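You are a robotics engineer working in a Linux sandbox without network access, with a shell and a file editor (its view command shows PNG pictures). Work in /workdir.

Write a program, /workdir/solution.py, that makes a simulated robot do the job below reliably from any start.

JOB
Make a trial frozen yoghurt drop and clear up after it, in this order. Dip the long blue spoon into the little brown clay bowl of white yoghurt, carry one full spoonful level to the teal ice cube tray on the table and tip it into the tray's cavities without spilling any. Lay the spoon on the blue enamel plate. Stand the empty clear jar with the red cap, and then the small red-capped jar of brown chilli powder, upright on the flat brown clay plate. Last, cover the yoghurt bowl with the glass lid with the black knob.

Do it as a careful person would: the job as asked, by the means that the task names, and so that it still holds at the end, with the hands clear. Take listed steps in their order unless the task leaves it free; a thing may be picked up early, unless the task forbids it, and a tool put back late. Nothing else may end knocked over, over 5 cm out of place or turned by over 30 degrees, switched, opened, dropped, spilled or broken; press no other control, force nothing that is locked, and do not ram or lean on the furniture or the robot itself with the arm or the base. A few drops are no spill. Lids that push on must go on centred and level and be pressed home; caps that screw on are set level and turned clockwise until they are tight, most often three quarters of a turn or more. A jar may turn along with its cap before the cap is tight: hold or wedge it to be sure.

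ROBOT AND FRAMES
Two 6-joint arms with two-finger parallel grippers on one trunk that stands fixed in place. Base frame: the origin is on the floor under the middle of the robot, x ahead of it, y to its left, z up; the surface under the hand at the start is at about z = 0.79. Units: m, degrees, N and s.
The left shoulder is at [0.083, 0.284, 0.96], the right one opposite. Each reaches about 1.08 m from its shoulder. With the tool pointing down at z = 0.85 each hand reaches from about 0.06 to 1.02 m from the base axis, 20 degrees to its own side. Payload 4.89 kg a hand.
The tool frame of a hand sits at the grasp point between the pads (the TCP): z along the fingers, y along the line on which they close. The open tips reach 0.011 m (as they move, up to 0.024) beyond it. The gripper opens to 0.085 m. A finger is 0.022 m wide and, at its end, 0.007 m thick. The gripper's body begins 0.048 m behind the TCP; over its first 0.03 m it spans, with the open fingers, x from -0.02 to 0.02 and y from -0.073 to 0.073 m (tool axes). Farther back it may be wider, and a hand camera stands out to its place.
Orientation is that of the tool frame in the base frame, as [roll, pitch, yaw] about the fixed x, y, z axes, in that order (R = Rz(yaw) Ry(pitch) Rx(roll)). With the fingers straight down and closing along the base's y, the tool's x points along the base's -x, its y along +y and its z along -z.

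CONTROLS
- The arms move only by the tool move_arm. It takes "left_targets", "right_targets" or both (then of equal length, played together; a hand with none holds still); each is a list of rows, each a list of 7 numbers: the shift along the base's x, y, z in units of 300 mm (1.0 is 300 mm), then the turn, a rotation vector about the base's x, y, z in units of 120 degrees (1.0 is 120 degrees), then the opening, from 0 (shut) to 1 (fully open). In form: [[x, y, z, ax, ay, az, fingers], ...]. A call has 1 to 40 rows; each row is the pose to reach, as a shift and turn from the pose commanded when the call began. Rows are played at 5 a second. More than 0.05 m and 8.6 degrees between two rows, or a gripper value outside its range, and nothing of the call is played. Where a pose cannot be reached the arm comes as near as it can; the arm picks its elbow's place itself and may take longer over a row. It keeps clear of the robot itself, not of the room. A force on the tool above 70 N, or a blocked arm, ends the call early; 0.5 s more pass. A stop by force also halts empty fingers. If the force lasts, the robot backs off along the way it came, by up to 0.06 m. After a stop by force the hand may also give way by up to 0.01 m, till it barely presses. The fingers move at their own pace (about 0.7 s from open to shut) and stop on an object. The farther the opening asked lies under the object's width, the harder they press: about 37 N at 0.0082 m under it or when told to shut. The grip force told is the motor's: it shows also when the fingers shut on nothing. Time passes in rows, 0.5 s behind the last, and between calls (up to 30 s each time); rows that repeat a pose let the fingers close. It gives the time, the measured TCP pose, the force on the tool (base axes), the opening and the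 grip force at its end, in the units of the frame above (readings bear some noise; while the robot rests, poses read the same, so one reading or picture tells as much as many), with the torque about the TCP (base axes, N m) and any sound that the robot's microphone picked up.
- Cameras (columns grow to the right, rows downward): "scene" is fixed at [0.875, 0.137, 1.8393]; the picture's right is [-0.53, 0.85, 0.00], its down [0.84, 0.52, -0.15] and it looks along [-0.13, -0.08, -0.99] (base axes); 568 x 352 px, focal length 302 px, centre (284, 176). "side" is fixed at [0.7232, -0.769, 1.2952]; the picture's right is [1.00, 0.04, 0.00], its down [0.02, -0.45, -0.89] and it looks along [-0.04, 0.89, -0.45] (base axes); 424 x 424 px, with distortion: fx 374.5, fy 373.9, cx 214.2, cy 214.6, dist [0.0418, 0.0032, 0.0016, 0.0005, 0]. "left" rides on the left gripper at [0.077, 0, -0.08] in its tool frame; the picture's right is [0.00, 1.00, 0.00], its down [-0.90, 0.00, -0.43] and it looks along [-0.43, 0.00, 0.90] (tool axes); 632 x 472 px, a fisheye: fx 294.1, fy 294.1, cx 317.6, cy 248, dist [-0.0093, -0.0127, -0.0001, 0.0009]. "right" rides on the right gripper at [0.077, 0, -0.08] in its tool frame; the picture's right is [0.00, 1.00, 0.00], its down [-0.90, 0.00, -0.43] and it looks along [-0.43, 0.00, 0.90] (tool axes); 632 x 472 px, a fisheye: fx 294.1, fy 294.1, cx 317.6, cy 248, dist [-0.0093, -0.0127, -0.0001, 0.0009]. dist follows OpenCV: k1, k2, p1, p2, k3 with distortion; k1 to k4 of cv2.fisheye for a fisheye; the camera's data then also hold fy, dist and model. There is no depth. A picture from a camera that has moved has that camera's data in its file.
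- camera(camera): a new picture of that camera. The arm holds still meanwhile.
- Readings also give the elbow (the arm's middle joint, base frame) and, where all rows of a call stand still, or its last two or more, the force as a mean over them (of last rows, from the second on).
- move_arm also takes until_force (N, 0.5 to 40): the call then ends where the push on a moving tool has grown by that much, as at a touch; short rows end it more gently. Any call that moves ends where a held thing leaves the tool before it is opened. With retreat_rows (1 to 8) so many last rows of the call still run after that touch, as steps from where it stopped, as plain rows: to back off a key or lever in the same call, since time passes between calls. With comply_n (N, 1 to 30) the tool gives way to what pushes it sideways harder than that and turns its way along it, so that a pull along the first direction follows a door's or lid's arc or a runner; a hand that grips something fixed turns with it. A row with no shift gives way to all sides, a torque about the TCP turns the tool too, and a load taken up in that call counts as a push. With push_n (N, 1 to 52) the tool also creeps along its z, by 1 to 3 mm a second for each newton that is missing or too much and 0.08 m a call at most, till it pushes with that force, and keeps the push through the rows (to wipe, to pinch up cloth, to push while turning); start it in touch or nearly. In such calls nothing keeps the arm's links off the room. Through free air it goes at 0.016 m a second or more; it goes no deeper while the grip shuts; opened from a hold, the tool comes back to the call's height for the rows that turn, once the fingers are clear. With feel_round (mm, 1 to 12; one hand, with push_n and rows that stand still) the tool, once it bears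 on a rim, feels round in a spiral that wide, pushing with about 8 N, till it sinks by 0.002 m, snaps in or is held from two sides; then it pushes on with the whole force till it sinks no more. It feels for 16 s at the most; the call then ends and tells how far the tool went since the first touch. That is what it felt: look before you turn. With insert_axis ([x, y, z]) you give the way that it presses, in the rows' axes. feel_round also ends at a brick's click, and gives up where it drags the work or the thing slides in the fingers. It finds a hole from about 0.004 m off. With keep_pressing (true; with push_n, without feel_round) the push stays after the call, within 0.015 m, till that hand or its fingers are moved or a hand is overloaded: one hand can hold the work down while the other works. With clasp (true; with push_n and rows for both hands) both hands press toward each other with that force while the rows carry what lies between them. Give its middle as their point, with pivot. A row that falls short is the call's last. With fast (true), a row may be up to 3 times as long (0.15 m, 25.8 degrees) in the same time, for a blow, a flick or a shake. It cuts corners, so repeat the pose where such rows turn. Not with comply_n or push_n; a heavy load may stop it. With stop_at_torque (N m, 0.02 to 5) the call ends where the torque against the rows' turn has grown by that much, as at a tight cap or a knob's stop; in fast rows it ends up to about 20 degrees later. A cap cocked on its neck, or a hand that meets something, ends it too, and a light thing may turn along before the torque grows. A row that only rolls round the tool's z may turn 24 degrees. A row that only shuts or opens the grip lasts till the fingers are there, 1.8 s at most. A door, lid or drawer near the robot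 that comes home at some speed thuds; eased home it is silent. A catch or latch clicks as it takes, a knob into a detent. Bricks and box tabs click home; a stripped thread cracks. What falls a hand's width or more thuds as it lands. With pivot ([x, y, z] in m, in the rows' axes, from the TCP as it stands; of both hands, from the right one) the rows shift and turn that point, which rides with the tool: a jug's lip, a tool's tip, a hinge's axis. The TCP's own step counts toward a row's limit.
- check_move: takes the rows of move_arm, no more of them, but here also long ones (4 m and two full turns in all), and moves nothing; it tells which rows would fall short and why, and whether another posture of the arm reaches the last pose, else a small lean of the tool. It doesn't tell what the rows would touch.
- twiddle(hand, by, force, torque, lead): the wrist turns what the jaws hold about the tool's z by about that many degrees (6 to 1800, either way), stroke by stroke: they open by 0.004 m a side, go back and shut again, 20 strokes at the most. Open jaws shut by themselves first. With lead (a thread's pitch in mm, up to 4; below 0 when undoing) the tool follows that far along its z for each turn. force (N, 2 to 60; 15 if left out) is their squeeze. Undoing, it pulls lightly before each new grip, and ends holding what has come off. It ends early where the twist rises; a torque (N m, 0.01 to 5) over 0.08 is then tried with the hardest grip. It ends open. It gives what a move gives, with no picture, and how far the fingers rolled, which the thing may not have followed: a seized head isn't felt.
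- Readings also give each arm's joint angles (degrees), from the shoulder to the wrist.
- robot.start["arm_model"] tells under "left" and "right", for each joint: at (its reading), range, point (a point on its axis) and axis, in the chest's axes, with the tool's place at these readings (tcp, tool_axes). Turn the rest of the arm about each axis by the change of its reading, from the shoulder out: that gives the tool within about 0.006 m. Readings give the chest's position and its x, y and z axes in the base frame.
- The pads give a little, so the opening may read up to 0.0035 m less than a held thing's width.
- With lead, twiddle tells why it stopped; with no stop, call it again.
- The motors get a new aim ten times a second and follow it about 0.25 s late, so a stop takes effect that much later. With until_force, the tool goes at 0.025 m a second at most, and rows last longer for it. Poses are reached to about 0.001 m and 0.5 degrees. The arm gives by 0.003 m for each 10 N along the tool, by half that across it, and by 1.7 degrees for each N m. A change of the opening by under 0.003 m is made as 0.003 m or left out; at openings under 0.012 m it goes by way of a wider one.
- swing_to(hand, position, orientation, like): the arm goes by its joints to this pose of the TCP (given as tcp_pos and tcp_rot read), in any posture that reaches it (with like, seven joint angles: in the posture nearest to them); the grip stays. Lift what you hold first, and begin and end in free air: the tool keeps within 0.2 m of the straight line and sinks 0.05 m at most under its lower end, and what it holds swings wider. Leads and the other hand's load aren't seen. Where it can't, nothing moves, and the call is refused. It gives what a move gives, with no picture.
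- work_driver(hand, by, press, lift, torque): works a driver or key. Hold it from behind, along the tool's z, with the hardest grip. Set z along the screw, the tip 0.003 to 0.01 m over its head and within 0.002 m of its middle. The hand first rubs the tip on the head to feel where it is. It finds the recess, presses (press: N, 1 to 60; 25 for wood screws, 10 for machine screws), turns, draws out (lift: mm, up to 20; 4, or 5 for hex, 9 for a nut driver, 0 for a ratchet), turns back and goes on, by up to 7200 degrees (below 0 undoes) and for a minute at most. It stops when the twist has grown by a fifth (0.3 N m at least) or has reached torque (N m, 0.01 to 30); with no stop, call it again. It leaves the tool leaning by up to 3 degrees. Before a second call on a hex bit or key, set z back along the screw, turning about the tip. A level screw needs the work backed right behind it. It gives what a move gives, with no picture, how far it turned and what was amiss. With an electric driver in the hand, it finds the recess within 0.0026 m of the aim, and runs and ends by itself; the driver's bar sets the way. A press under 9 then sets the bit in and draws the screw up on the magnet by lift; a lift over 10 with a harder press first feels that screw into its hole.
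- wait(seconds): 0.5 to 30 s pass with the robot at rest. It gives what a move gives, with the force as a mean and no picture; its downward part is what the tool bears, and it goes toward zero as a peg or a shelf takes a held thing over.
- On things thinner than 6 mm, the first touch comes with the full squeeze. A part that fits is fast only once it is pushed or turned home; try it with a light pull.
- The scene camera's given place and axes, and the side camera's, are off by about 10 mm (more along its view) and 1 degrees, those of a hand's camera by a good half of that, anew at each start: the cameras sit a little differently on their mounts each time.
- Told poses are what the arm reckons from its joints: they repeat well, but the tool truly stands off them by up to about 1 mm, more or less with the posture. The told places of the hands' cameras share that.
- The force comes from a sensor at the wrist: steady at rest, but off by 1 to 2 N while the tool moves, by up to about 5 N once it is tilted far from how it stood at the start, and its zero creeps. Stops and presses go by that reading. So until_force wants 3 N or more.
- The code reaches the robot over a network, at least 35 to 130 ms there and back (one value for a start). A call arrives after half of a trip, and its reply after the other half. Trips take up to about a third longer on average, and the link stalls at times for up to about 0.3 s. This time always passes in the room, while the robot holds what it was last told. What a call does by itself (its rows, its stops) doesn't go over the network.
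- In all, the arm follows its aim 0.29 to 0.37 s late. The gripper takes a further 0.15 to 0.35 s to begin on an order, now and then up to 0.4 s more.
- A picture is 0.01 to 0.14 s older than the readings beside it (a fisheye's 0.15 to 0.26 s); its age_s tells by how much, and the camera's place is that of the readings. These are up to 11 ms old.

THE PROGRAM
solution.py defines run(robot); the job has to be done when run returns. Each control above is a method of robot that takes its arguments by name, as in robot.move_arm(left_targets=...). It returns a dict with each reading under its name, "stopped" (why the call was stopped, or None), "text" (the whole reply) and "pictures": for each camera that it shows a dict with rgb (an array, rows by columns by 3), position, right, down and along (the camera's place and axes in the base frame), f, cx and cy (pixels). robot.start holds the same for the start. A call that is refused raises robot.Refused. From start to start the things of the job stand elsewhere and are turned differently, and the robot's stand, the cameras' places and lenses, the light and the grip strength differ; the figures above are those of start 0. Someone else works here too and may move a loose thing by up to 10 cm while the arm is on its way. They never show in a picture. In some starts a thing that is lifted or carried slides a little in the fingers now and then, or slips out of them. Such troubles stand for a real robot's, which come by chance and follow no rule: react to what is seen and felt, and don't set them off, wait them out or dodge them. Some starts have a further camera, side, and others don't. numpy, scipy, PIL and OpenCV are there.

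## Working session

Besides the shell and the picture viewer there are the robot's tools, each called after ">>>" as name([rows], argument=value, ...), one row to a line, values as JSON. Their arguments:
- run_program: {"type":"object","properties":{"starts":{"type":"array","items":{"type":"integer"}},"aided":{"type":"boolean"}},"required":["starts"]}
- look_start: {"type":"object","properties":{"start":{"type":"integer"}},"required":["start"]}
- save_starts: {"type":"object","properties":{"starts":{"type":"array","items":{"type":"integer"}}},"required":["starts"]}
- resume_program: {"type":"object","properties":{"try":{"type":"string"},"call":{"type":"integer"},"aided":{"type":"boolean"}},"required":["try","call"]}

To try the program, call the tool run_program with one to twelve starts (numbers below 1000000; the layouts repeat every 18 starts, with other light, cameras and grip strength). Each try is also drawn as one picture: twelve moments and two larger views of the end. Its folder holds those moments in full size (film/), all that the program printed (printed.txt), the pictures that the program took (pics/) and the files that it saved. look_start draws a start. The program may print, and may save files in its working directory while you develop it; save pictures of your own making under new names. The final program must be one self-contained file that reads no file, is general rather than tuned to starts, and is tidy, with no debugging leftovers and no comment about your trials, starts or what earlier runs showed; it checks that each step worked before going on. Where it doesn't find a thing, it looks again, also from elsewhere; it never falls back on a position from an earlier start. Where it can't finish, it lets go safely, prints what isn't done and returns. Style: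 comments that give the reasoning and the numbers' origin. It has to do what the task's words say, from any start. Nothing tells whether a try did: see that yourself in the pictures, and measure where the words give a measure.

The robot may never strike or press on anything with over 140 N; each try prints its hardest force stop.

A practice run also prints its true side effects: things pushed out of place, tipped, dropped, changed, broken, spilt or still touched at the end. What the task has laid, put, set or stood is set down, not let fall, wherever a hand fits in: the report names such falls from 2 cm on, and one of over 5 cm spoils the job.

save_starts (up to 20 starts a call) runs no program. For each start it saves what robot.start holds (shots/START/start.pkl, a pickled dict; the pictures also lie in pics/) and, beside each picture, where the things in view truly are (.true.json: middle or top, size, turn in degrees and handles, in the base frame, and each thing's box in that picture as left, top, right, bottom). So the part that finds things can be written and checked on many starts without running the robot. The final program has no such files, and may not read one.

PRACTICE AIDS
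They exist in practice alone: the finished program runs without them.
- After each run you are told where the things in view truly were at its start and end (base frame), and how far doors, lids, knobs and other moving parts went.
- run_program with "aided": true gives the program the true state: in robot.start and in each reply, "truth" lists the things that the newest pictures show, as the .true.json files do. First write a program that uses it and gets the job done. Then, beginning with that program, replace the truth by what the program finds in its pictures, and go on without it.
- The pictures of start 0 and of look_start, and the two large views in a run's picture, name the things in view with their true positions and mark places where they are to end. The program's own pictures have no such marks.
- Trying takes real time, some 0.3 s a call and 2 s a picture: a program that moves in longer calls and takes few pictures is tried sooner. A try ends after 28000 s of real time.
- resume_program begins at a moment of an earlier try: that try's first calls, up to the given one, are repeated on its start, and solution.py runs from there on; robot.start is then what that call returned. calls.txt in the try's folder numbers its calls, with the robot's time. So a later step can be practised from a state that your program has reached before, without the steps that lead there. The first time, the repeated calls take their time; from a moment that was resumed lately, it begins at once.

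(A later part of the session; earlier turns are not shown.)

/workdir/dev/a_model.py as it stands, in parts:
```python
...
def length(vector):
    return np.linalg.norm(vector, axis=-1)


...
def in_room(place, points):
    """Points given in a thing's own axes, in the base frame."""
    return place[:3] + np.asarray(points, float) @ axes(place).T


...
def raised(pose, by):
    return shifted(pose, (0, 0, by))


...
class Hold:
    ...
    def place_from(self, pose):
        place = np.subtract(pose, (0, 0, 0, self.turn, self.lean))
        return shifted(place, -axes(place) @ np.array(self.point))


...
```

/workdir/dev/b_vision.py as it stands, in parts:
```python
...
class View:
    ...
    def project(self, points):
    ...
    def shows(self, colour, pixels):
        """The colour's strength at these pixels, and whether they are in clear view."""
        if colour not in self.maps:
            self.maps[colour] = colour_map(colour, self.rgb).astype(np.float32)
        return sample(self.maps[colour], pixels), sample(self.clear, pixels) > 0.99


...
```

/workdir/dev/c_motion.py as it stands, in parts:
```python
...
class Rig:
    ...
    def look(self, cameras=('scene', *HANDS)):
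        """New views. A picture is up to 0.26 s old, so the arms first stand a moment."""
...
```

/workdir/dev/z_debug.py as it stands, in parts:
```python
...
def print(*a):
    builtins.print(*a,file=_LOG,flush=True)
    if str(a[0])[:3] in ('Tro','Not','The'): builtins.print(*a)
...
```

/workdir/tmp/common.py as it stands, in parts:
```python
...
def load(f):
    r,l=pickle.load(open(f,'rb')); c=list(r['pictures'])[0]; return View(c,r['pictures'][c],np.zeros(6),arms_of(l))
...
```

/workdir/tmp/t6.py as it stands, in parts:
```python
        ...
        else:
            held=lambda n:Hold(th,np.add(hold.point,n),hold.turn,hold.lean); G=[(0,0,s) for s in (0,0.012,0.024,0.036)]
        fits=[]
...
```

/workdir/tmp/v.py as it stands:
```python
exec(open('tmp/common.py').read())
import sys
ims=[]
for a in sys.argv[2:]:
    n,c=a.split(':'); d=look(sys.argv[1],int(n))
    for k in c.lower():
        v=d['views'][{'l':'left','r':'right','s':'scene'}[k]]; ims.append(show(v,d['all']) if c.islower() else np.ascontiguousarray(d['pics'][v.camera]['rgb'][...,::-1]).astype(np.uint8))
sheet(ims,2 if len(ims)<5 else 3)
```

```bash
cd /workdir; sed -i 's/held=lambda n:Hold(th,np.add(hold.point,n),hold.turn,hold.lean); G=\[(0,0,s) for s in (0,0.012,0.024,0.036)\]/held=lambda n:Hold(th,np.add(hold.point,(0,0,n[0])),hold.turn,hold.lean); G=[(s,) for s in (0,0.012,0.024,0.036)]/; s/if not H\[i\] or .*: continue/if not H[i] or H[i]=={"spoon"}: continue/' tmp/t6.py; python tmp/t6.py; python tmp/v.py 029_start20 25:l 31:l; 
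```

```text
empty jar 27 q [0.57 0.63 0.97] xy [1.2 2.1 2.5] z [-3.7 -2.6 -0.1  0.9  2.5]
chilli jar 27 q [0.   0.   0.48] xy [0.8 1.4 1.7] z [-41.5   0.1   3.5  13.9  15.5]
glass lid 35 q [0.48 0.59 0.66] xy [1.  1.6 1.6] z [-0.6  0.2  1.7  4.3  7.4]
[(np.float64(0.6545454545454545), np.float64(1.456315551734322), np.float64(0.12140867010357326), '029_start18', 25, array([0.0309]))]
```

View /workdir/tmp/m.png

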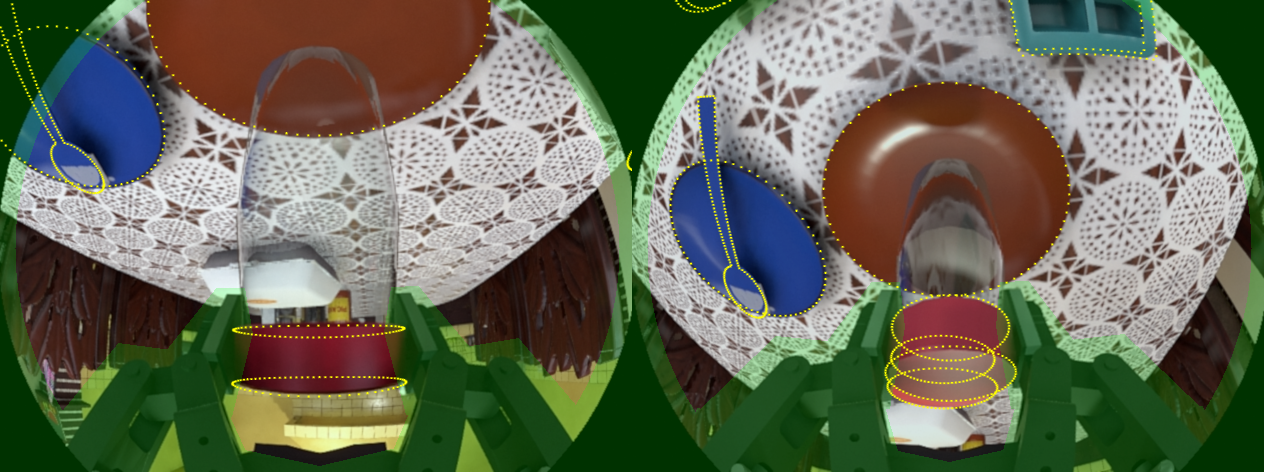

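```bash
cd /workdir; cat >> dev/b_vision.py <<'E'


def cap_slide(view, jar, place):
    """How far a held jar hangs below this place: where, on the camera's side, its red cap ends."""
    edge = in_room(place, jar.rings[1])
    near = edge[np.argsort(length(edge - view.position))[:7]]
    slides = np.arange(-0.01, 0.045, 0.001)
    red = view.shows('red', view.project([raised(near, -slide) for slide in slides]))[0].mean(1)
    return slides[3 + np.argmax(np.convolve(red, [-1, -1, -1, 0, 1, 1, 1], 'valid'))]
E
cat > tmp/t6.py <<'E'
exec(open('tmp/r.py').read())
R=collections.defaultdict(list)
for run in sorted(glob.glob('runs/029*')+glob.glob('runs/024*')+glob.glob('runs/023*')):
    F=sorted(glob.glob(run+'/v*.pkl')); H=[{o[0] for o in pickle.load(open(f,'rb'))['holds'].values()} for f in F]+[set()]
    for i,f in enumerate(F):
        if not H[i] & {'empty jar','chilli jar'}: continue
        d=look(run[5:]+'/',i+1); h,hold=list(d['H'].items())[0]; th=hold.thing
        for k,e in enumerate((look(run[5:]+'/',i),d)):
            R[th.name,k].append(round(1000*cap_slide(e['views'][h],th,hold.place_from(e['arms'][h][0]))))
for k,v in R.items(): print(k,*v)
E
python tmp/t6.py
```

```text
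('empty jar', 0) 0 0 -1 0 -1 -1 0 1 0 0 -1 0 0 0 0 0 0 1 0 -1 0 -1 -1 0 0 0 0
('empty jar', 1) -1 0 -1 0 0 -1 0 0 0 0 0 0 0 0 0 31 0 1 -1 -1 0 -1 -1 0 0 0 0
('chilli jar', 0) -1 -1 0 0 -1 0 0 0 0 0 0 0 -1 1 -2 -1 -2 -1 1 -1 -1 -1 -1 0 0 0 0
('chilli jar', 1) -1 -1 0 0 0 0 -1 0 0 0 0 -1 1 1 -1 -2 -1 -1 0 -1 -1 -1 -2 0 1 0 -1
```

```bash
cd /workdir; ls; ls dev tmp; cat mk.sh; wc -l dev/*.py
```

```text
dev
dev_bak1
dev_bak2
mk.sh
pics
runs
shots
solution.py
start0
tmp
dev:
a_model.py
b_vision.py
c_motion.py
cam0.py
d_job.py
e1.py
e10.py
e11.py
e12.py
e13.py
e14.py
e2.py
e3.py
e4.py
e5.py
e6.py
e7.py
e8.py
e9.py
lib0.py
x1.py
z_debug.py
z_dry.py
z_res.py

tmp:
M0.pkl
a.txt
b.txt
cal.py
cal0.pkl
chair.py
col.py
common.py
crop.py
e.py
g4.py
geo.py
geo2.py
geo3.py
h.py
l.sh
lev.py
m.png
m1.png
mf.py
mock.py
mont.py
mp.py
mv.py
pr.py
q.py
r.py
res.py
s.py
t1.py
t2.py
t3.py
t4.py
t5.py
t6.py
tab.py
v.py
z.py
zs.py
#!/bin/bash
cd /workdir; cat dev/a_model.py dev/b_vision.py dev/c_motion.py dev/d_job.py "$@" > solution.py
  290 dev/a_model.py
  359 dev/b_vision.py
  286 dev/c_motion.py
   62 dev/cam0.py
  455 dev/d_job.py
   32 dev/e1.py
   12 dev/e10.py
   25 dev/e11.py
   31 dev/e12.py
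   20 dev/e13.py
   12 dev/e14.py
   23 dev/e2.py
    7 dev/e3.py
   17 dev/e4.py
   10 dev/e5.py
   18 dev/e6.py
   21 dev/e7.py
   21 dev/e8.py
   32 dev/e9.py
   62 dev/lib0.py
    4 dev/x1.py
   58 dev/z_debug.py
    4 dev/z_dry.py
   10 dev/z_res.py
 1871 total
```

```bash
cd /workdir; cat dev/d_job.py
```

```text
# ------------------------------------------------- picking up, setting down

class Handler(Rig):
    """Takes things and sets them down."""

    def best_pose(self, hand, poses, hold, ignore, cost=0.0):
        """Of several poses to grip or release in, the one with the most room and reach to spare."""
        poses, grip = unwound(hand, poses), hold.thing.grip
        stages = [poses, raised(poses, LIFT), backed(poses)]
        room = np.min([self.clearance(hand, stage, None, grip.opening, (hold.thing, *ignore))
                       for stage in stages], 0)
        spare = np.min([solve_arm(hand, stage)[0] for stage in stages], 0)
        twist = abs(poses[:, 3] - bearing(poses[:, :3] - ARM_BASE[hand]))
        # A millimetre of room counts like a degree of joint travel, until there is plenty of each.
        merit = 1000 * np.minimum(room, 0.025) + np.minimum(spare, 15) - 0.05 * twist - cost
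        merit[room < TIGHT] = -np.inf
        return poses[merit.argmax()] if np.isfinite(merit.max()) else None

    def grips(self, thing, place):
        """The possible ways (hand, hold) to take a thing from a place, the best first."""
        grip = thing.grip
        hands = sorted(HANDS, key=lambda hand: abs(length(place[:3] - ARM_BASE[hand]) - 0.6))
        for shift, lean, hand in itertools.product(grip.shifts, grip.leans, hands):
            point = np.add(grip.point, (shift, 0, 0))
            holds = [Hold(thing, point, turn, lean) for turn in ([0] if grip.flat else range(0, 360, 10))]
            pose = self.best_pose(hand, [hold.pose_for(place) for hold in holds], holds[0], ())
            if pose is not None:
                yield hand, Hold(thing, point, wrap(pose[3] - place[3]), lean)

    def release_pose(self, hand, hold, spots, support=None):
        """The best pose that brings the held thing to one of the spots (places, costs)."""
        places, cost = spots
        poses = hold.pose_for(places)
        room = self.clearance(hand, poses, hold, hold.thing.grip.width, [support])
        cost = np.where(room > 0, cost - 1000 * np.minimum(room, 0.01), np.inf)
        return self.best_pose(hand, poses, hold, [support], cost)

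    def pick(self, thing, serves):
        """Pick the thing up, if possible so that serves(hand, hold). Gives the hand."""
        for _ in range(4):
            self.find(thing)
            place = self.places[thing]
            options = list(self.grips(thing, place))
            if not options:
                raise Trouble(f'no hand can get at the {thing.name}')
            hand, hold = next((option for option in options if serves(*option)), options[0])
            self.rest(OTHER[hand])
            self.opening[hand] = thing.grip.opening
            self.travel(hand, backed(hold.pose_for(place)))
            if self.has_stayed(thing, 0.012) and self.close_on(hand, hold):
                self.go(hand, raised(self.pose(hand), LIFT), step=0.012)
                return hand
        raise Trouble(f'the {thing.name} could not be gripped')

    def close_on(self, hand, hold):
        """From the stand-off: go in, make sure the thing is between the pads, and shut them."""
        thing, grip = hold.thing, hold.thing.grip
        if not grip.flat:
            hold.turn = wrap(self.pose(hand)[3] - self.places[thing][3])
        pose = hold.pose_for(self.places[thing])
        self.go(hand, backed(pose, 0.055))
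        blocked = self.feel(hand, raised(pose, 0.005) if grip.flat else pose, step=0.005)
        if not blocked and self.has_stayed(thing, 0.008):
            if grip.flat:
                # The handle is 7 mm thin, so the tips go right down to the table,
                # and back by what they grow in shutting plus half a millimetre.
                self.feel(hand, raised(pose, -0.01), step=0.0015)
                growth = fingertip(grip.width) - fingertip(grip.opening)
                self.go(hand, np.r_[pose[:2], self.pose(hand)[2] + growth + 0.0003, pose[3:]])
            self.set_fingers(hand, 0)
            if abs(self.width(hand) - grip.width) < 0.007:
                self.holds[hand] = hold
                del self.places[thing]
                return True
            self.set_fingers(hand, grip.opening)
        self.go(hand, backed(pose), step=0.015)
        return False

    def put(self, hand, spots, support=None):
        """Set the held thing down at one of spots(), on the support if there is one."""
        hold, outset, only_hidden = self.holds[hand], self.pose(hand), False
        self.rest(OTHER[hand])
        for _ in range(4):
            pose = self.release_pose(hand, hold, spots(), support)
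            if pose is None:
                raise Trouble(f'there is no place in reach for the {hold.thing.name}')
            self.travel(hand, raised(pose, LIFT), step=0.025, turn=5)
            if support is None:
                break
            before = self.places[support]
            if hold.thing is LID:       # its glass mirrors the lights, so look under it
                with contextlib.suppress(NoWay):
                    self.watch(hand, pose, raised(before, 0.025), (14, 17, 20))
            if self.has_stayed(support, 0.008) or (only_hidden and self.places[support] is before):
                break
            if self.places[support] is before:      # not seen: step back to tell moved from hidden
                self.rest(OTHER[hand])
                self.travel(hand, outset, step=0.025, turn=5)
                self.find(support)
                only_hidden = length(self.places[support][:2] - before[:2]) < 0.008
        else:
            raise Trouble(f'the {support.name} does not stay in place')
        self.go(hand, raised(pose, 0.025))
        if not (self.feel(hand, raised(pose, 0.008), step=0.004) or self.feel(hand, raised(pose, -0.015), 0.0015)):
            self.go(hand, raised(pose, LIFT), step=0.012)
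            raise Trouble(f'nothing was felt under the {hold.thing.name}')
        self.let_go(hand)

    def let_go(self, hand):
        hold, pose = self.holds.pop(hand), self.pose(hand)
        self.set_fingers(hand, hold.thing.grip.opening)
        self.places[hold.thing] = hold.place_from(pose) * (1, 1, 1, 1, 0)
        self.go(hand, backed(pose), step=0.015)

    def put_aside(self, hand, near, suits=lambda place: True):
        """Set the held thing on open cloth, at the suitable place that is nearest to a point."""
        hold, points = self.holds[hand], grid(WORK_AREA, TABLE, 0.025).reshape(-1, 3)
        size = length(hold.thing.footprint()).max()
        room = np.min([distance_to(other, place, points) for other, place in self.places.items()]
                      + [[self.on_cloth(point) - size for point in points]], 0)
        points = points[room > min(size, 0.04) + 0.035]
        for point in points[np.argsort(length(points[:, :2] - near[:2]))[:80]]:
            spots = in_all_headings([point]), 0.0
            pose = self.release_pose(hand, hold, spots)
            if pose is not None and suits(hold.place_from(pose)):
                return self.put(hand, lambda: spots)
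        raise Trouble(f'there is no free place for the {hold.thing.name}')

    def fetch(self, thing, serves):
        """Get the thing into a hand so that serves(hand, hold), and give that hand.
        Where one arm can't reach both ends, the thing changes hands by way of the table."""
        for _ in range(3):
            hand = next((h for h, hold in self.holds.items() if hold.thing is thing), None) or self.pick(thing, serves)
            if serves(hand, self.holds[hand]):
                return hand
            takers = [(h, lean) for h in HANDS for lean in thing.grip.leans
                      if serves(h, Hold(thing, thing.grip.point, 0, lean))]
            if not takers:
                break
            # Aim well inside the taker's reach, on its line to where the thing is now.
            base = ARM_BASE[takers[0][0]]
            self.put_aside(hand, base + 0.8 * toward(bearing(self.pose(hand)[:3] - base)),
                           lambda place: any((h, hold.lean) in takers for h, hold in self.grips(thing, place)))
        raise Trouble(f'the {thing.name} cannot be brought where it is needed')


# ----------------------------------------------------------------- the job

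SPOON_TIP = (0.1385, 0, 0)      # the front edge of the spoon's underside
# The scoop, one row each: the tip's distance past the bowl's middle, its height over the table,
# and the spoon's downward slope. The tip follows the bowl's floor 3 mm above it, as flat as the
# handle over the near rim allows. The pace is 0.05 to 0.07 m a second: at half of that the spoon
# comes up empty, and at three times that the yoghurt's drag turns it between the pads.
SCOOP = np.array([(-0.005, 0.047, 31), (-0.005, 0.032, 31), (-0.005, 0.02, 31), (-0.003, 0.011, 29.5),
                  (0.008, 0.009, 26), (0.022, 0.0095, 22), (0.034, 0.014, 17), (0.042, 0.021, 12.5),
                  (0.042, 0.031, 8), (0.042, 0.041, 3.5), (0.042, 0.051, 0), (0.041, 0.062, -1),
                  (0.04, 0.073, -1), (0.039, 0.083, 0)])
FULL_SPOON = 0.026              # rim under yoghurt: 0.04 m goes with a heaped 21 ml
EMPTY_SPOON = 0.01
CAVITY_PITCH = 0.0353
PLATE_FLOOR = 0.007
JAR_GAP = 0.009
# What each thing ends on, and how far off that support's middle it may be.
DESTINATIONS = {SPOON: (BLUE_PLATE, 0.09), EMPTY_JAR: (CLAY_PLATE, 0.06),
                CHILLI_JAR: (CLAY_PLATE, 0.065), LID: (BOWL, 0.015)}


class Job(Handler):
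    """The steps of the job; each ends with a check and may be called again after trouble."""

    def __init__(self, robot):
        super().__init__(robot)
        self.tipped = False

    # The yoghurt drop

    def scoop_rows(self, hold, heading):
        centre = self.places[BOWL][:3]
        places = [[*(centre + along * toward(heading) + (0, 0, z)), heading, -slope] for along, z, slope in SCOOP]
        return hold.pose_for(np.array(places), SPOON_TIP)

    def scoop_heading(self, hand, hold):
        """Preferably across the table, so that the other hand sees the spoon from the side."""
        for heading in sorted(range(-180, 180, 10), key=lambda h: abs(wrap(h - 70 * INWARD[hand]))):
            if self.clearance(hand, self.scoop_rows(hold, heading), hold, SPOON.grip.width, [BOWL]).min() > 0.012:
                return heading
        return None

    def tipping_rows(self, hold, along, heading, steepest):
        """Tip the spoon about its lip, which sinks to 11 mm above the tray's middle line."""
        tray = self.places[TRAY]
        x, y, z = tray[:3] + along * toward(wrap(2 * tray[3]) / 2)
        places = [[x, y, z + max(0.043, 0.078 - 0.0007 * slope), heading, -slope]
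                  for slope in np.linspace(0, steepest, 16)]
        return hold.pose_for(np.array(places), SPOON_TIP)

    def tipping_plan(self, hand, hold):
        """Thick yoghurt only leaves a nearly upright spoon, so take the steepest tip in reach.
        It runs off both corners of the lip: set aslant over a crossing of the tray's ribs,
        each corner is over the middle of a cavity and far from the tray's edge."""
        def cost(plan):
            along, heading, steepest = plan
            swing = abs(wrap(heading - 70 * INWARD[hand]))      # from the scoop's heading
            return 200 * abs(along) + abs((heading - self.places[TRAY][3]) % 90 - 45) - 4 * steepest + 0.15 * swing

        crossings = CAVITY_PITCH * np.arange(-2.5, 3)
        for plan in sorted(itertools.product(crossings, range(-180, 180, 5), (88, 84, 80)), key=cost):
            rows = self.tipping_rows(hold, *plan)
            if (solve_arm(hand, np.vstack([rows, raised(rows[-1], 0.02)]))[0].min() > 5
                    and self.clearance(hand, rows, hold, SPOON.grip.width, [TRAY]).min() > ROOM):
                return plan
        return None

    def can_make_drop(self, hand, hold):
        return self.scoop_heading(hand, hold) is not None and self.tipping_plan(hand, hold) is not None

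    def watch_spoon(self, hand, rows):
        spoon = self.holds[hand].place_from(self.pose(hand))
        self.watch(hand, rows, np.r_[in_room(spoon, (0.1, 0, 0)), spoon[3:]], (30, 38, 46, 24))

    def measure_spoon(self, hand):
        """Measure how the spoon really sits in the fingers: it may have slid or sagged."""
        hold, pose = self.holds[hand], self.pose(hand)

        def held(numbers):
            return Hold(SPOON, (numbers[0], 0, hold.point[2]), 0, numbers[1])

        fits = []
        for slide, sag in itertools.product((0, -0.015, 0.015), (0, 6, -6, 12, 18)):
            fits.append(fit(SPOON, [self.views[h] for h in HANDS], lambda n: held(n).place_from(pose),
                            (hold.point[0] + slide, hold.lean + sag)))
            if fits[-1][1] > CONVINCING:
                break
        numbers, quality = max(fits, key=lambda item: item[1])
        if quality < LIKELY:
            raise Unseen('the spoon is not seen in the hand')
        self.holds[hand] = held(numbers)

    def spoon_load(self, hand):
        return covered_length(self.views[OTHER[hand]], self.holds[hand].place_from(self.pose(hand)))

    def aim_at_bowl(self, hand):
        """Bring the spoon's tip just over the yoghurt and the other hand to watch it; gives the heading."""
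        for _ in range(4):
            heading = self.scoop_heading(hand, self.holds[hand])
            if heading is None:
                raise Trouble('the spoon cannot get into the bowl')
            rows = self.scoop_rows(self.holds[hand], heading)
            if length(self.pose(hand)[:3] - rows[-1, :3]) > 0.02:
                self.rest(OTHER[hand])
            self.travel(hand, rows[-1], step=0.03, turn=6)
            self.watch_spoon(hand, rows)
            if not self.has_stayed(BOWL, 0.012):
                self.find(BOWL)
                continue
            self.measure_spoon(hand)
            rows = self.scoop_rows(self.holds[hand], heading)
            self.go(hand, raised(rows[0], 0.015), rows[0], step=0.02)
            if self.has_stayed(BOWL, 0.004):
                self.measure_spoon(hand)
                return heading
            self.go(hand, rows[-1], step=0.02)
        raise Trouble('the bowl does not stay in place')

    def scoop(self, hand):
        is_full = True
        for _ in range(4):
            heading = self.aim_at_bowl(hand)
            before = self.holds[hand]
            rows = self.scoop_rows(before, heading)
            # After a short spoonful, rise twice as fast by leaving out two rows.
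            self.play({hand: rows if is_full else np.delete(rows, (8, 10), 0)}, fast=True)
            self.glance(TRAY)
            self.measure_spoon(hand)
            is_full = self.spoon_load(hand) >= FULL_SPOON
            self.go(hand, self.scoop_rows(self.holds[hand], heading)[-1], step=0.01, turn=2)
            # A spoon that has drooped brings its heap up on the brink, where it would drip later.
            if is_full and abs(self.holds[hand].lean - before.lean) < 4.5:
                return
        raise Trouble('the spoon does not come up full and level')

    def carry(self, hand):
        """Bring the level spoon over the tray and the other hand to watch it; gives the tipping plan."""
        for _ in range(4):
            plan = self.tipping_plan(hand, self.holds[hand])
            if plan is None:
                raise Trouble('the spoon cannot be tipped over the tray')
            rows = self.tipping_rows(self.holds[hand], *plan)
            try:
                self.travel(hand, rows[0], step=0.025, turn=5)
            except NoWay:
                self.rest(OTHER[hand])
                self.travel(hand, rows[0], step=0.025, turn=5)
            self.watch_spoon(hand, rows)
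            if self.has_stayed(TRAY, 0.012):
                self.measure_spoon(hand)
                return plan
            self.find(TRAY)
        raise Trouble('the tray does not stay in place')

    def tip(self, hand, plan):
        # Pause at a third of the slope, where nothing runs yet, to check the aim once more.
        rows = self.tipping_rows(self.holds[hand], *plan)
        self.go(hand, *rows[:6])
        if not self.has_stayed(TRAY, 0.012):
            self.go(hand, *rows[5::-1])
            raise Trouble('the tray has moved')
        with contextlib.suppress(Unseen):
            self.measure_spoon(hand)
        rows = self.tipping_rows(self.holds[hand], *plan)
        self.tipped = True
        self.go(hand, *rows[5:])
        # Let it run off, then jog the last bead off the lip.
        down, up = rows[-1], raised(rows[-1], 0.02)
        self.play({hand: [down] * 3 + [up, up, down, down] * 2})
        self.go(hand, *rows[::-1])

    def make_drop(self):
        hand = self.fetch(SPOON, self.can_make_drop)
        if not self.tipped:         # one spoonful only, however often this step is tried
            self.find(BOWL, TRAY)
            self.scoop(hand)
        plan = self.carry(hand)
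        if not self.tipped and self.spoon_load(hand) < FULL_SPOON / 2:
            raise Trouble('the spoon has not arrived full')
        self.tip(hand, plan)
        self.glance(TRAY)
        self.measure_spoon(hand)
        if self.spoon_load(hand) > EMPTY_SPOON:
            raise Trouble('yoghurt is left on the spoon')

    def tray_has_yoghurt(self):
        """A spoonful shows as 4 to 10 cm² from above, and as over 1 cm² from the side."""
        self.glance(TRAY)
        return sum(yoghurt_area(view, self.places[TRAY]) for view in self.views_of(TRAY)) > 0.8e-4

    def check_tray(self):
        """Look steeply into the cavities under the spoon's tip, and if need be from elsewhere."""
        for hand, hold in list(self.holds.items()):
            tip = in_room(hold.place_from(self.pose(hand)), SPOON_TIP)
            with contextlib.suppress(NoWay):
                self.watch(hand, self.pose(hand), np.r_[tip[:2], TABLE + 0.03, self.pose(hand)[3:]], (65, 55, 75))
        lookouts = list(itertools.product(HANDS, self.LOOKOUTS))
        while not self.tray_has_yoghurt():
            if not lookouts:
                raise Unseen('no yoghurt is seen in the tray')
            hand, pose = lookouts.pop(0)
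            self.rest(OTHER[hand])
            self.travel(hand, mirrored(hand, pose))

    # Clearing up

    def spoon_spots(self):
        """The spoon is longer than the plate is wide: its bowl goes inside, its handle
        over the rim. Drawn back by 0.04 m, its centre of mass is over the plate's middle."""
        options = list(itertools.product((0.04, 0.05, 0.06, 0.075), range(0, 360, 5)))
        centre = self.places[BLUE_PLATE][:3] + (0, 0, 0.02)
        places = np.array([[*(centre - back * toward(heading)), heading, 0] for back, heading in options])
        # The handle's end should stay out from under the lid that is to come.
        to_bowl = length((places[:, :3] - 0.14 * toward(places[:, 3]) - self.places[BOWL][:3])[:, :2])
        return places, 1000 * (length(places[:, :3] - centre) + 2 * np.maximum(0.135 - to_bowl, 0))

    def jar_spots(self, jar):
        """Both jars stand in a row through the plate's flat middle, the empty one on the far side."""
        centre = self.places[CLAY_PLATE][:3] + (0, 0, PLATE_FLOOR)
        if jar is EMPTY_JAR:
            base = min(ARM_BASE.values(), key=lambda point: length(point - centre))
            points = [centre + (0.025 + JAR_GAP / 2) * toward(bearing(centre - base))]
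        else:
            points = np.r_[self.places[EMPTY_JAR][:2], centre[2]] + circle(0.034 + 0.025 + JAR_GAP, 0)[::3]
            points = points[np.argsort(length(points - centre))[:7]]
        places = in_all_headings(points)
        return places, 2000 * length(places[:, :3] - centre)

    def spots(self, thing):
        """The places (and their costs) where a thing may end."""
        if thing is LID:            # it lies flat on the bowl's rim
            return in_all_headings([self.places[BOWL][:3] + (0, 0, 0.041)]), 0.0
        return self.spoon_spots() if thing is SPOON else self.jar_spots(thing)

    def is_cleared_away(self, thing):
        support, tolerance = DESTINATIONS[thing]
        return length(self.places[thing][:2] - self.places[support][:2]) < tolerance

    def clear_away(self, thing):
        support = DESTINATIONS[thing][0]
        self.find(support)
        hand = self.fetch(thing, lambda h, hold: self.release_pose(h, hold, self.spots(thing), support) is not None)
        self.put(hand, lambda: self.spots(thing), support)
        self.find(thing)
        if not self.is_cleared_away(thing):
            raise Trouble(f'the {thing.name} is not well on the {support.name}')

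    def clear_hands(self):
        for hand in HANDS:
            self.rest(hand)

    def review(self):
        """With the hands away, see that everything still is as it was left."""
        self.clear_hands()
        self.find(BLUE_PLATE, CLAY_PLATE, *DESTINATIONS)
        for thing in DESTINATIONS:
            if not self.is_cleared_away(thing):
                self.clear_away(thing)
        self.clear_hands()

    # When something goes wrong

    def recover(self):
        """Lift empty hands clear of the table and open them."""
        for hand in HANDS:
            with contextlib.suppress(Trouble):
                if hand not in self.holds:
                    self.go(hand, raised(self.pose(hand), 0.05 * (self.pose(hand)[2] < TABLE + 0.2)), step=0.015)
                    self.set_fingers(hand, FULL_OPENING)

    def give_up(self):
        """Set down whatever is held, on open cloth or else where the hand is, and withdraw."""
        for hand in list(self.holds):
            with contextlib.suppress(Trouble):
                self.put_aside(hand, self.pose(hand))
            if hand in self.holds:
                height = self.holds[hand].place_from(self.pose(hand))[2] - TABLE
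                self.feel(hand, raised(self.pose(hand), -height - 0.01), step=0.004)
                self.let_go(hand)
        self.clear_hands()

    def attempt(self, name, step, tries=3):
        for _ in range(tries):
            try:
                step()
                return True
            except Trouble as trouble:
                print(f'Trouble while trying to {name}: {trouble}.')
                self.recover()
        return False


def run(robot):
    job = Job(robot)
    steps = [('find the things', job.survey),
             ('tip a spoonful of yoghurt into the tray', job.make_drop),
             ('see the yoghurt in the tray', job.check_tray),
             ('lay the spoon on the enamel plate', lambda: job.clear_away(SPOON)),
             ('stand the empty jar on the clay plate', lambda: job.clear_away(EMPTY_JAR)),
             ('stand the chilli jar on the clay plate', lambda: job.clear_away(CHILLI_JAR)),
             ('cover the bowl with the lid', lambda: job.clear_away(LID)),
             ('look everything over with the hands away', job.review)]
    for done, (name, step) in enumerate(steps):
        if not job.attempt(name, step):
            job.attempt('let go and withdraw', job.give_up, tries=1)
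            print('Not done: ' + '; '.join(name for name, _ in steps[done:]) + '.')
            return
    print('The job is done.')
```

```bash
cd /workdir; cat dev/c_motion.py
```

```text
# ------------------------------------------------------ moving and looking

ROOM = 0.02         # clearance kept on the way
TIGHT = 0.003       # least clearance at a grip or a set-down
LIFT = 0.04         # carrying height: clears a plate's rim, and a fall from it harms nothing
HAND_CAMERA = (0.077, 0, -0.08)     # in the tool's axes
STAND_OFF = 0.07    # from here, a hand has a last look at what it is about to take
SAG = 5             # degrees; with ROOM, this lets a spoon droop by 10 between the pads


def mirrored(hand, pose):
    """A pose written for the left hand, for either hand."""
    return np.multiply(pose, (1, -INWARD[hand], 1, -INWARD[hand], 1))


def backed(pose, by=STAND_OFF):
    return shifted(pose, -by * tool_axes(pose)[..., 2])


def gap_between(balls, others):
    """Least gap between each pose's balls and a fixed set of others."""
    gaps = np.full(balls.shape[:2], np.inf)
    for radius in np.unique(others[:, 3]):
        apart = cKDTree(others[others[:, 3] == radius, :3]).query(balls[..., :3])[0]
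        gaps = np.minimum(gaps, apart - radius - balls[..., 3])
    return gaps.min(1)


class Rig:
    """The robot, and what it knows of the table."""

    REST = (0.42, 0.58, 1.08, -40, 0)       # beside the table's end, out of the overhead view
    # Turned and tilted every way, to tell a camera's shift from its turn; all above the jars.
    CALIBRATION = ((0.6, 0.23, 1.0, -105, 10), (0.62, 0.24, 1.03, -35, 20),
                   (0.58, 0.24, 0.99, 25, -20), (0.6, 0.27, 1.0, 95, 0))
    LOOKOUTS = ((0.5, 0.22, 1.08, 0, 0), (0.78, 0.25, 1.06, 0, 10))

    def __init__(self, robot):
        self.robot, self.reading = robot, robot.start
        self.opening = {hand: FULL_OPENING for hand in HANDS}       # as last ordered
        self.mounts = {camera: np.zeros(6) for camera in ('scene', *HANDS)}
        self.places, self.holds, self.views, self.cloth = {}, {}, {}, None

    # Readings

    def rotation(self, hand):
        return Rotation.from_euler('xyz', self.reading[hand + '_tcp_rot'], degrees=True).as_matrix()

    def pose(self, hand):
        tool = self.rotation(hand)
        lean = np.degrees(np.arctan2(-tool[2, 0], -tool[2, 2]))
        return unwound(hand, [*self.reading[hand + '_tcp_pos'], bearing(tool[:, 1]) - 90, lean])

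    def width(self, hand):
        return self.reading[hand + '_gripper_width']

    # Checking moves beforehand

    def balls(self, hand, poses, hold, opening):
        """Balls round the arm, followed by points round what it holds."""
        balls = arm_balls(hand, poses, opening)
        if hold is None:
            return balls
        for sag in (0, SAG) if hold.thing.grip.flat else (0,):
            places = hold.place_from(np.atleast_2d(poses) - (0, 0, 0, 0, sag))
            points = places[:, None, :3] + hold.thing.footprint() @ axes(places).transpose(0, 2, 1)
            balls = np.concatenate([balls, np.pad(points, ((0, 0), (0, 0), (0, 1)))], 1)
        return balls

    def swept(self, hand, rows):
        """All balls of an arm, as it is now, along these rows."""
        return self.balls(hand, rows, self.holds.get(hand), self.width(hand)).reshape(-1, 4)

    def clearance(self, hand, poses, hold, opening, ignore=(), avoid=None):
        """Free room round the arm and its load in each pose; -1 where it is out of reach."""
        balls = self.balls(hand, poses, hold, opening)
        centres, radii = balls[..., :3], balls[..., 3]
        gaps = np.where(radii > 0.015, centres[..., 2] - TABLE, 1.0)      # only tips go down to the table
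        # Tall chairs stand along both sides of the table, from where its round end ends.
        (front, right), (_, left) = self.cloth.min(0), self.cloth.max(0)
        inside = np.minimum(centres[..., 1] - right, left - centres[..., 1]) + 0.04
        gaps = np.minimum(gaps, np.maximum(inside, front + 0.47 - centres[..., 0]))
        for thing, place in self.places.items():
            if thing not in ignore and not (hold and hold.thing is thing):
                gaps = np.minimum(gaps, distance_to(thing, place, centres))
        gaps = (gaps - radii).min(1)
        if avoid is not None:
            gaps = np.minimum(gaps, gap_between(balls, avoid) - ROOM)
        return np.where(solve_arm(hand, poses)[0] > 0, gaps, -1.0)

    def route(self, hand, goal):
        """Corner poses of the lowest, most direct clear way to the goal."""
        start, goal = self.pose(hand), unwound(hand, goal)
        hold, other = self.holds.get(hand), self.swept(OTHER[hand], self.pose(OTHER[hand]))
        lowest = max(start[2], goal[2])
        if hold is None and length(goal[:2] - start[:2]) > 0.15:
            lowest = max(lowest, TABLE + 0.21)          # an empty hand crosses above the jars
        rises, pulls = (0, 0.025, 0.05, 0.1, 0.15, 0.2), (0, 0.15, 0.4, 0.8)
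        for room, rise, pull in itertools.product((ROOM, ROOM / 3), rises, pulls):
            corners = [start, start.copy(), goal.copy(), goal]
            for corner in corners[1:3]:                 # at mid-reach, the arm gets higher
                corner[:2] += pull * (mirrored(hand, self.LOOKOUTS[0]) - corner)[:2]
                corner[2] = lowest + rise
            rows = np.vstack([start, line(*corners, step=0.015, turn=4)])
            gaps = self.clearance(hand, rows, hold, self.width(hand), avoid=other)
            wanted = np.full(len(rows), room)           # near a tight end, just no tighter than there
            for end, overlap in ((0, 0.05), (-1, 0.01)):
                near = length(rows[:, :3] - rows[end, :3]) + 0.003 * abs(rows[:, 3] - rows[end, 3])
                wanted = np.minimum(wanted, max(gaps[end], -overlap) - 0.002 + 0.1 * near)
            if (gaps[1:] >= wanted[1:]).all():
                return corners
        raise NoWay(f'no clear way for the {hand} hand')

    # Moving

    def play(self, rows, **options):
        """Run rows of poses, given by hand. Gives whether a touch ended the move."""
        count = max(len(poses) for poses in rows.values())
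        for first in range(0, count, 40):
            targets = {}
            for hand, poses in rows.items():
                poses = np.array(poses, float)[np.arange(first, min(first + 40, count)).clip(0, len(poses) - 1)]
                turns = Rotation.from_matrix(tool_axes(poses) @ self.rotation(hand).T).as_rotvec(degrees=True)
                targets[hand + '_targets'] = np.c_[(poses[:, :3] - self.pose(hand)[:3]) / 0.3, turns / 120,
                                                   np.full(len(poses), self.opening[hand] / FULL_OPENING)].tolist()
            try:
                self.reading = self.robot.move_arm(**targets, **options)
            except self.robot.Refused as refusal:
                raise Trouble(f'a move was refused: {refusal}') from refusal
            self.check_holds()
            if self.reading['stopped']:
                if 'until_force' in options:
                    return True
                raise Trouble(f"a move was {self.reading['stopped']}")
        for hand, poses in rows.items():
            miss = self.pose(hand) - poses[-1]
            if length(miss[:3]) > 0.01 or length(wrap(miss[3:])) > 4:
                raise Trouble(f'the {hand} hand fell short of its aim')
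        return False

    def check_holds(self):
        """Pads that have closed well past a thing's width have lost it."""
        for hand, hold in list(self.holds.items()):
            if self.width(hand) < 0.45 * hold.thing.grip.width:
                del self.holds[hand]
                x, y, _, heading, _ = hold.place_from(self.pose(hand))
                self.places[hold.thing] = np.array([x, y, TABLE, heading, 0])       # where to look first
                raise Trouble(f'the {hold.thing.name} slipped out of the hand')

    def go(self, hand, *poses, step=0.04, turn=7.0, **options):
        """Straight through these poses, for short moves that were checked as part of a plan."""
        corners = [self.pose(hand), *unwound(hand, poses)]
        return self.play({hand: line(*corners, step=step, turn=turn)}, **options)

    def travel(self, hand, goal, **pace):
        self.play({hand: line(*self.route(hand, goal), **pace)})

    def feel(self, hand, pose, step=0.002):
        """Creep toward a pose and stop at the first touch (the sensor needs over 3 N)."""
        return self.go(hand, pose, step=step, until_force=4.5)

    def set_fingers(self, hand, opening):
        self.opening[hand] = opening
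        self.reading = self.robot.move_arm(**{hand + '_targets': [[0] * 6 + [opening / FULL_OPENING]] * 2})

    def rest(self, hand):
        goal = mirrored(hand, self.REST)
        if length(self.pose(hand)[:3] - goal[:3]) > 0.01:
            self.travel(hand, goal)

    def both_to(self, pose):
        """Both hands to mirrored poses high above everything."""
        self.play({hand: line(self.pose(hand), mirrored(hand, pose)) for hand in HANDS})

    # Looking

    def look(self, cameras=('scene', *HANDS)):
        """New views. A picture is up to 0.26 s old, so the arms first stand a moment."""
        self.reading = self.robot.wait(seconds=0.5)
        self.check_holds()
        arms = {hand: (self.pose(hand), self.width(hand)) for hand in HANDS}
        self.views = {camera: View(camera, self.robot.camera(camera=camera)['pictures'][camera],
                                   self.mounts[camera], arms) for camera in cameras}
        return list(self.views.values())

    def survey(self):
        """Calibrate the cameras, then find the cloth and everything on it."""
        views = []
        for pose in self.CALIBRATION:
            self.both_to(pose)
            views += self.look(HANDS)
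        self.both_to(self.REST)
        views += self.look(['scene'])
        self.mounts = calibrate(views)
        self.cloth = find_cloth(views[-1])
        self.find(*THINGS)

    def on_cloth(self, place):
        """How far inside the cloth's edge a place lies."""
        return cv2.pointPolygonTest(self.cloth, (float(place[0]), float(place[1])), True)

    def views_of(self, thing):
        """The latest views, less what the hands hold and what else may spoil the thing's outline."""
        blanked = {hold.thing: hold.place_from(self.pose(hand)) for hand, hold in self.holds.items()}
        for other, place in self.places.items():
            if (other in JARS and thing not in JARS) or (other, thing) == (BLUE_PLATE, SPOON):
                blanked[other] = place
        blanked.pop(thing, None)
        return [view.without(blanked) for view in self.views.values()]

    def recognise(self, thing, anywhere=False):
        """Whether the latest views show the thing; its place is brought up to date."""
        views, known = self.views_of(thing), self.places.get(thing)
        area, z, place, quality = WORK_AREA, TABLE, None, 0
        if known is not None:
            # On its plate, only the end of the spoon's handle stands out.
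            place, quality = fit_standing(thing, views, known, 0.1 if thing is SPOON else 0.2)
            if thing is BOWL and quality < CONVINCING:          # under the lid, only its wall shows
                place, quality = max((place, quality), fit_standing(BOWL_WALL, views, known), key=lambda f: f[1])
            if not anywhere:                                    # people shift things by up to 0.1 m
                reach = 0.14 + length(thing.rings[0][:, :2]).max()
                area, z = (known[:2, None] + (-reach, reach)).ravel(), known[2]
        others = [where[:2] for other, where in self.places.items() if other is not thing and other.colour == thing.colour]
        guesses = (guess for view in views for guess in candidates(thing, view, self.cloth, area, z))
        while quality < SURE and (guess := next(guesses, None)) is not None:
            found, merit = fit_standing(thing, views, guess, least_seen=0.5)
            if merit >= max(CONVINCING, quality) and all(length(found[:2] - other) > 0.03 for other in others):
                place, quality = found, merit
        if quality < LIKELY:
            return False
        if thing is LID:
            place[3] = lid_heading(views, place)
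        self.places[thing] = place
        return True

    def glance(self, *things):
        """Look from where the hands are: whether all these things are seen.
        The jars are followed too, as they are tall enough to get in a hand's way."""
        self.look()
        for jar in JARS:
            if jar in self.places and jar not in things:
                self.recognise(jar)
        return all([self.recognise(thing) for thing in things])

    def watch(self, worker, rows, target, elevations):
        """Point the other hand's camera at a place, from nearby and from its side,
        at one of these angles above the level, clear of the worker's rows to come."""
        hand = OTHER[worker]
        options = list(itertools.product((0.2, 0.23, 0.27, 0.32, 0.38), elevations, range(0, 360, 10)))
        away, elevation, heading = np.transpose(options)
        eyes = target[:3] - away[:, None] * axes(np.c_[np.zeros((len(away), 3)), heading, -elevation])[..., 0]
        poses = np.c_[eyes, heading, 58 - elevation]        # the camera then looks past the fingertips
        poses = unwound(hand, shifted(poses, -tool_axes(poses) @ HAND_CAMERA))
        busy = self.swept(worker, np.vstack([self.pose(worker), rows]))
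        room = self.clearance(hand, poses, None, FULL_OPENING, avoid=busy)
        cost = away + 0.15 * abs(toward(heading) @ toward(target[3])) + 0.003 * abs(elevation - elevations[0])
        self.opening[hand] = FULL_OPENING
        for index in [i for i in np.argsort(cost) if room[i] > ROOM][:12]:
            with contextlib.suppress(NoWay):
                return self.travel(hand, poses[index])
        raise NoWay(f'the {hand} hand finds no place to watch from')

    def find(self, *things):
        """Look for the things, from elsewhere with a free hand if need be."""
        lookouts = itertools.product(self.LOOKOUTS + (self.REST,), [h for h in HANDS if h not in self.holds])
        while True:
            self.glance()
            things = [thing for thing in things if not (self.recognise(thing) or self.recognise(thing, True))]
            if not things:
                return
            pose, hand = next(lookouts, (None, None))
            if hand is None:
                raise Trouble(f'the {things[0].name} is nowhere to be seen')
            with contextlib.suppress(NoWay):
                self.travel(hand, mirrored(hand, pose))

    def has_stayed(self, thing, tolerance):
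        """Look again: whether the thing is still where it was last seen."""
        before = self.places[thing]
        if not self.glance(thing):
            return False
        change = self.places[thing] - before
        turned = 0 if thing.is_round else abs(wrap(2 * change[3])) / 2
        return length(change[:2]) + 0.1 * np.radians(turned) < tolerance
```

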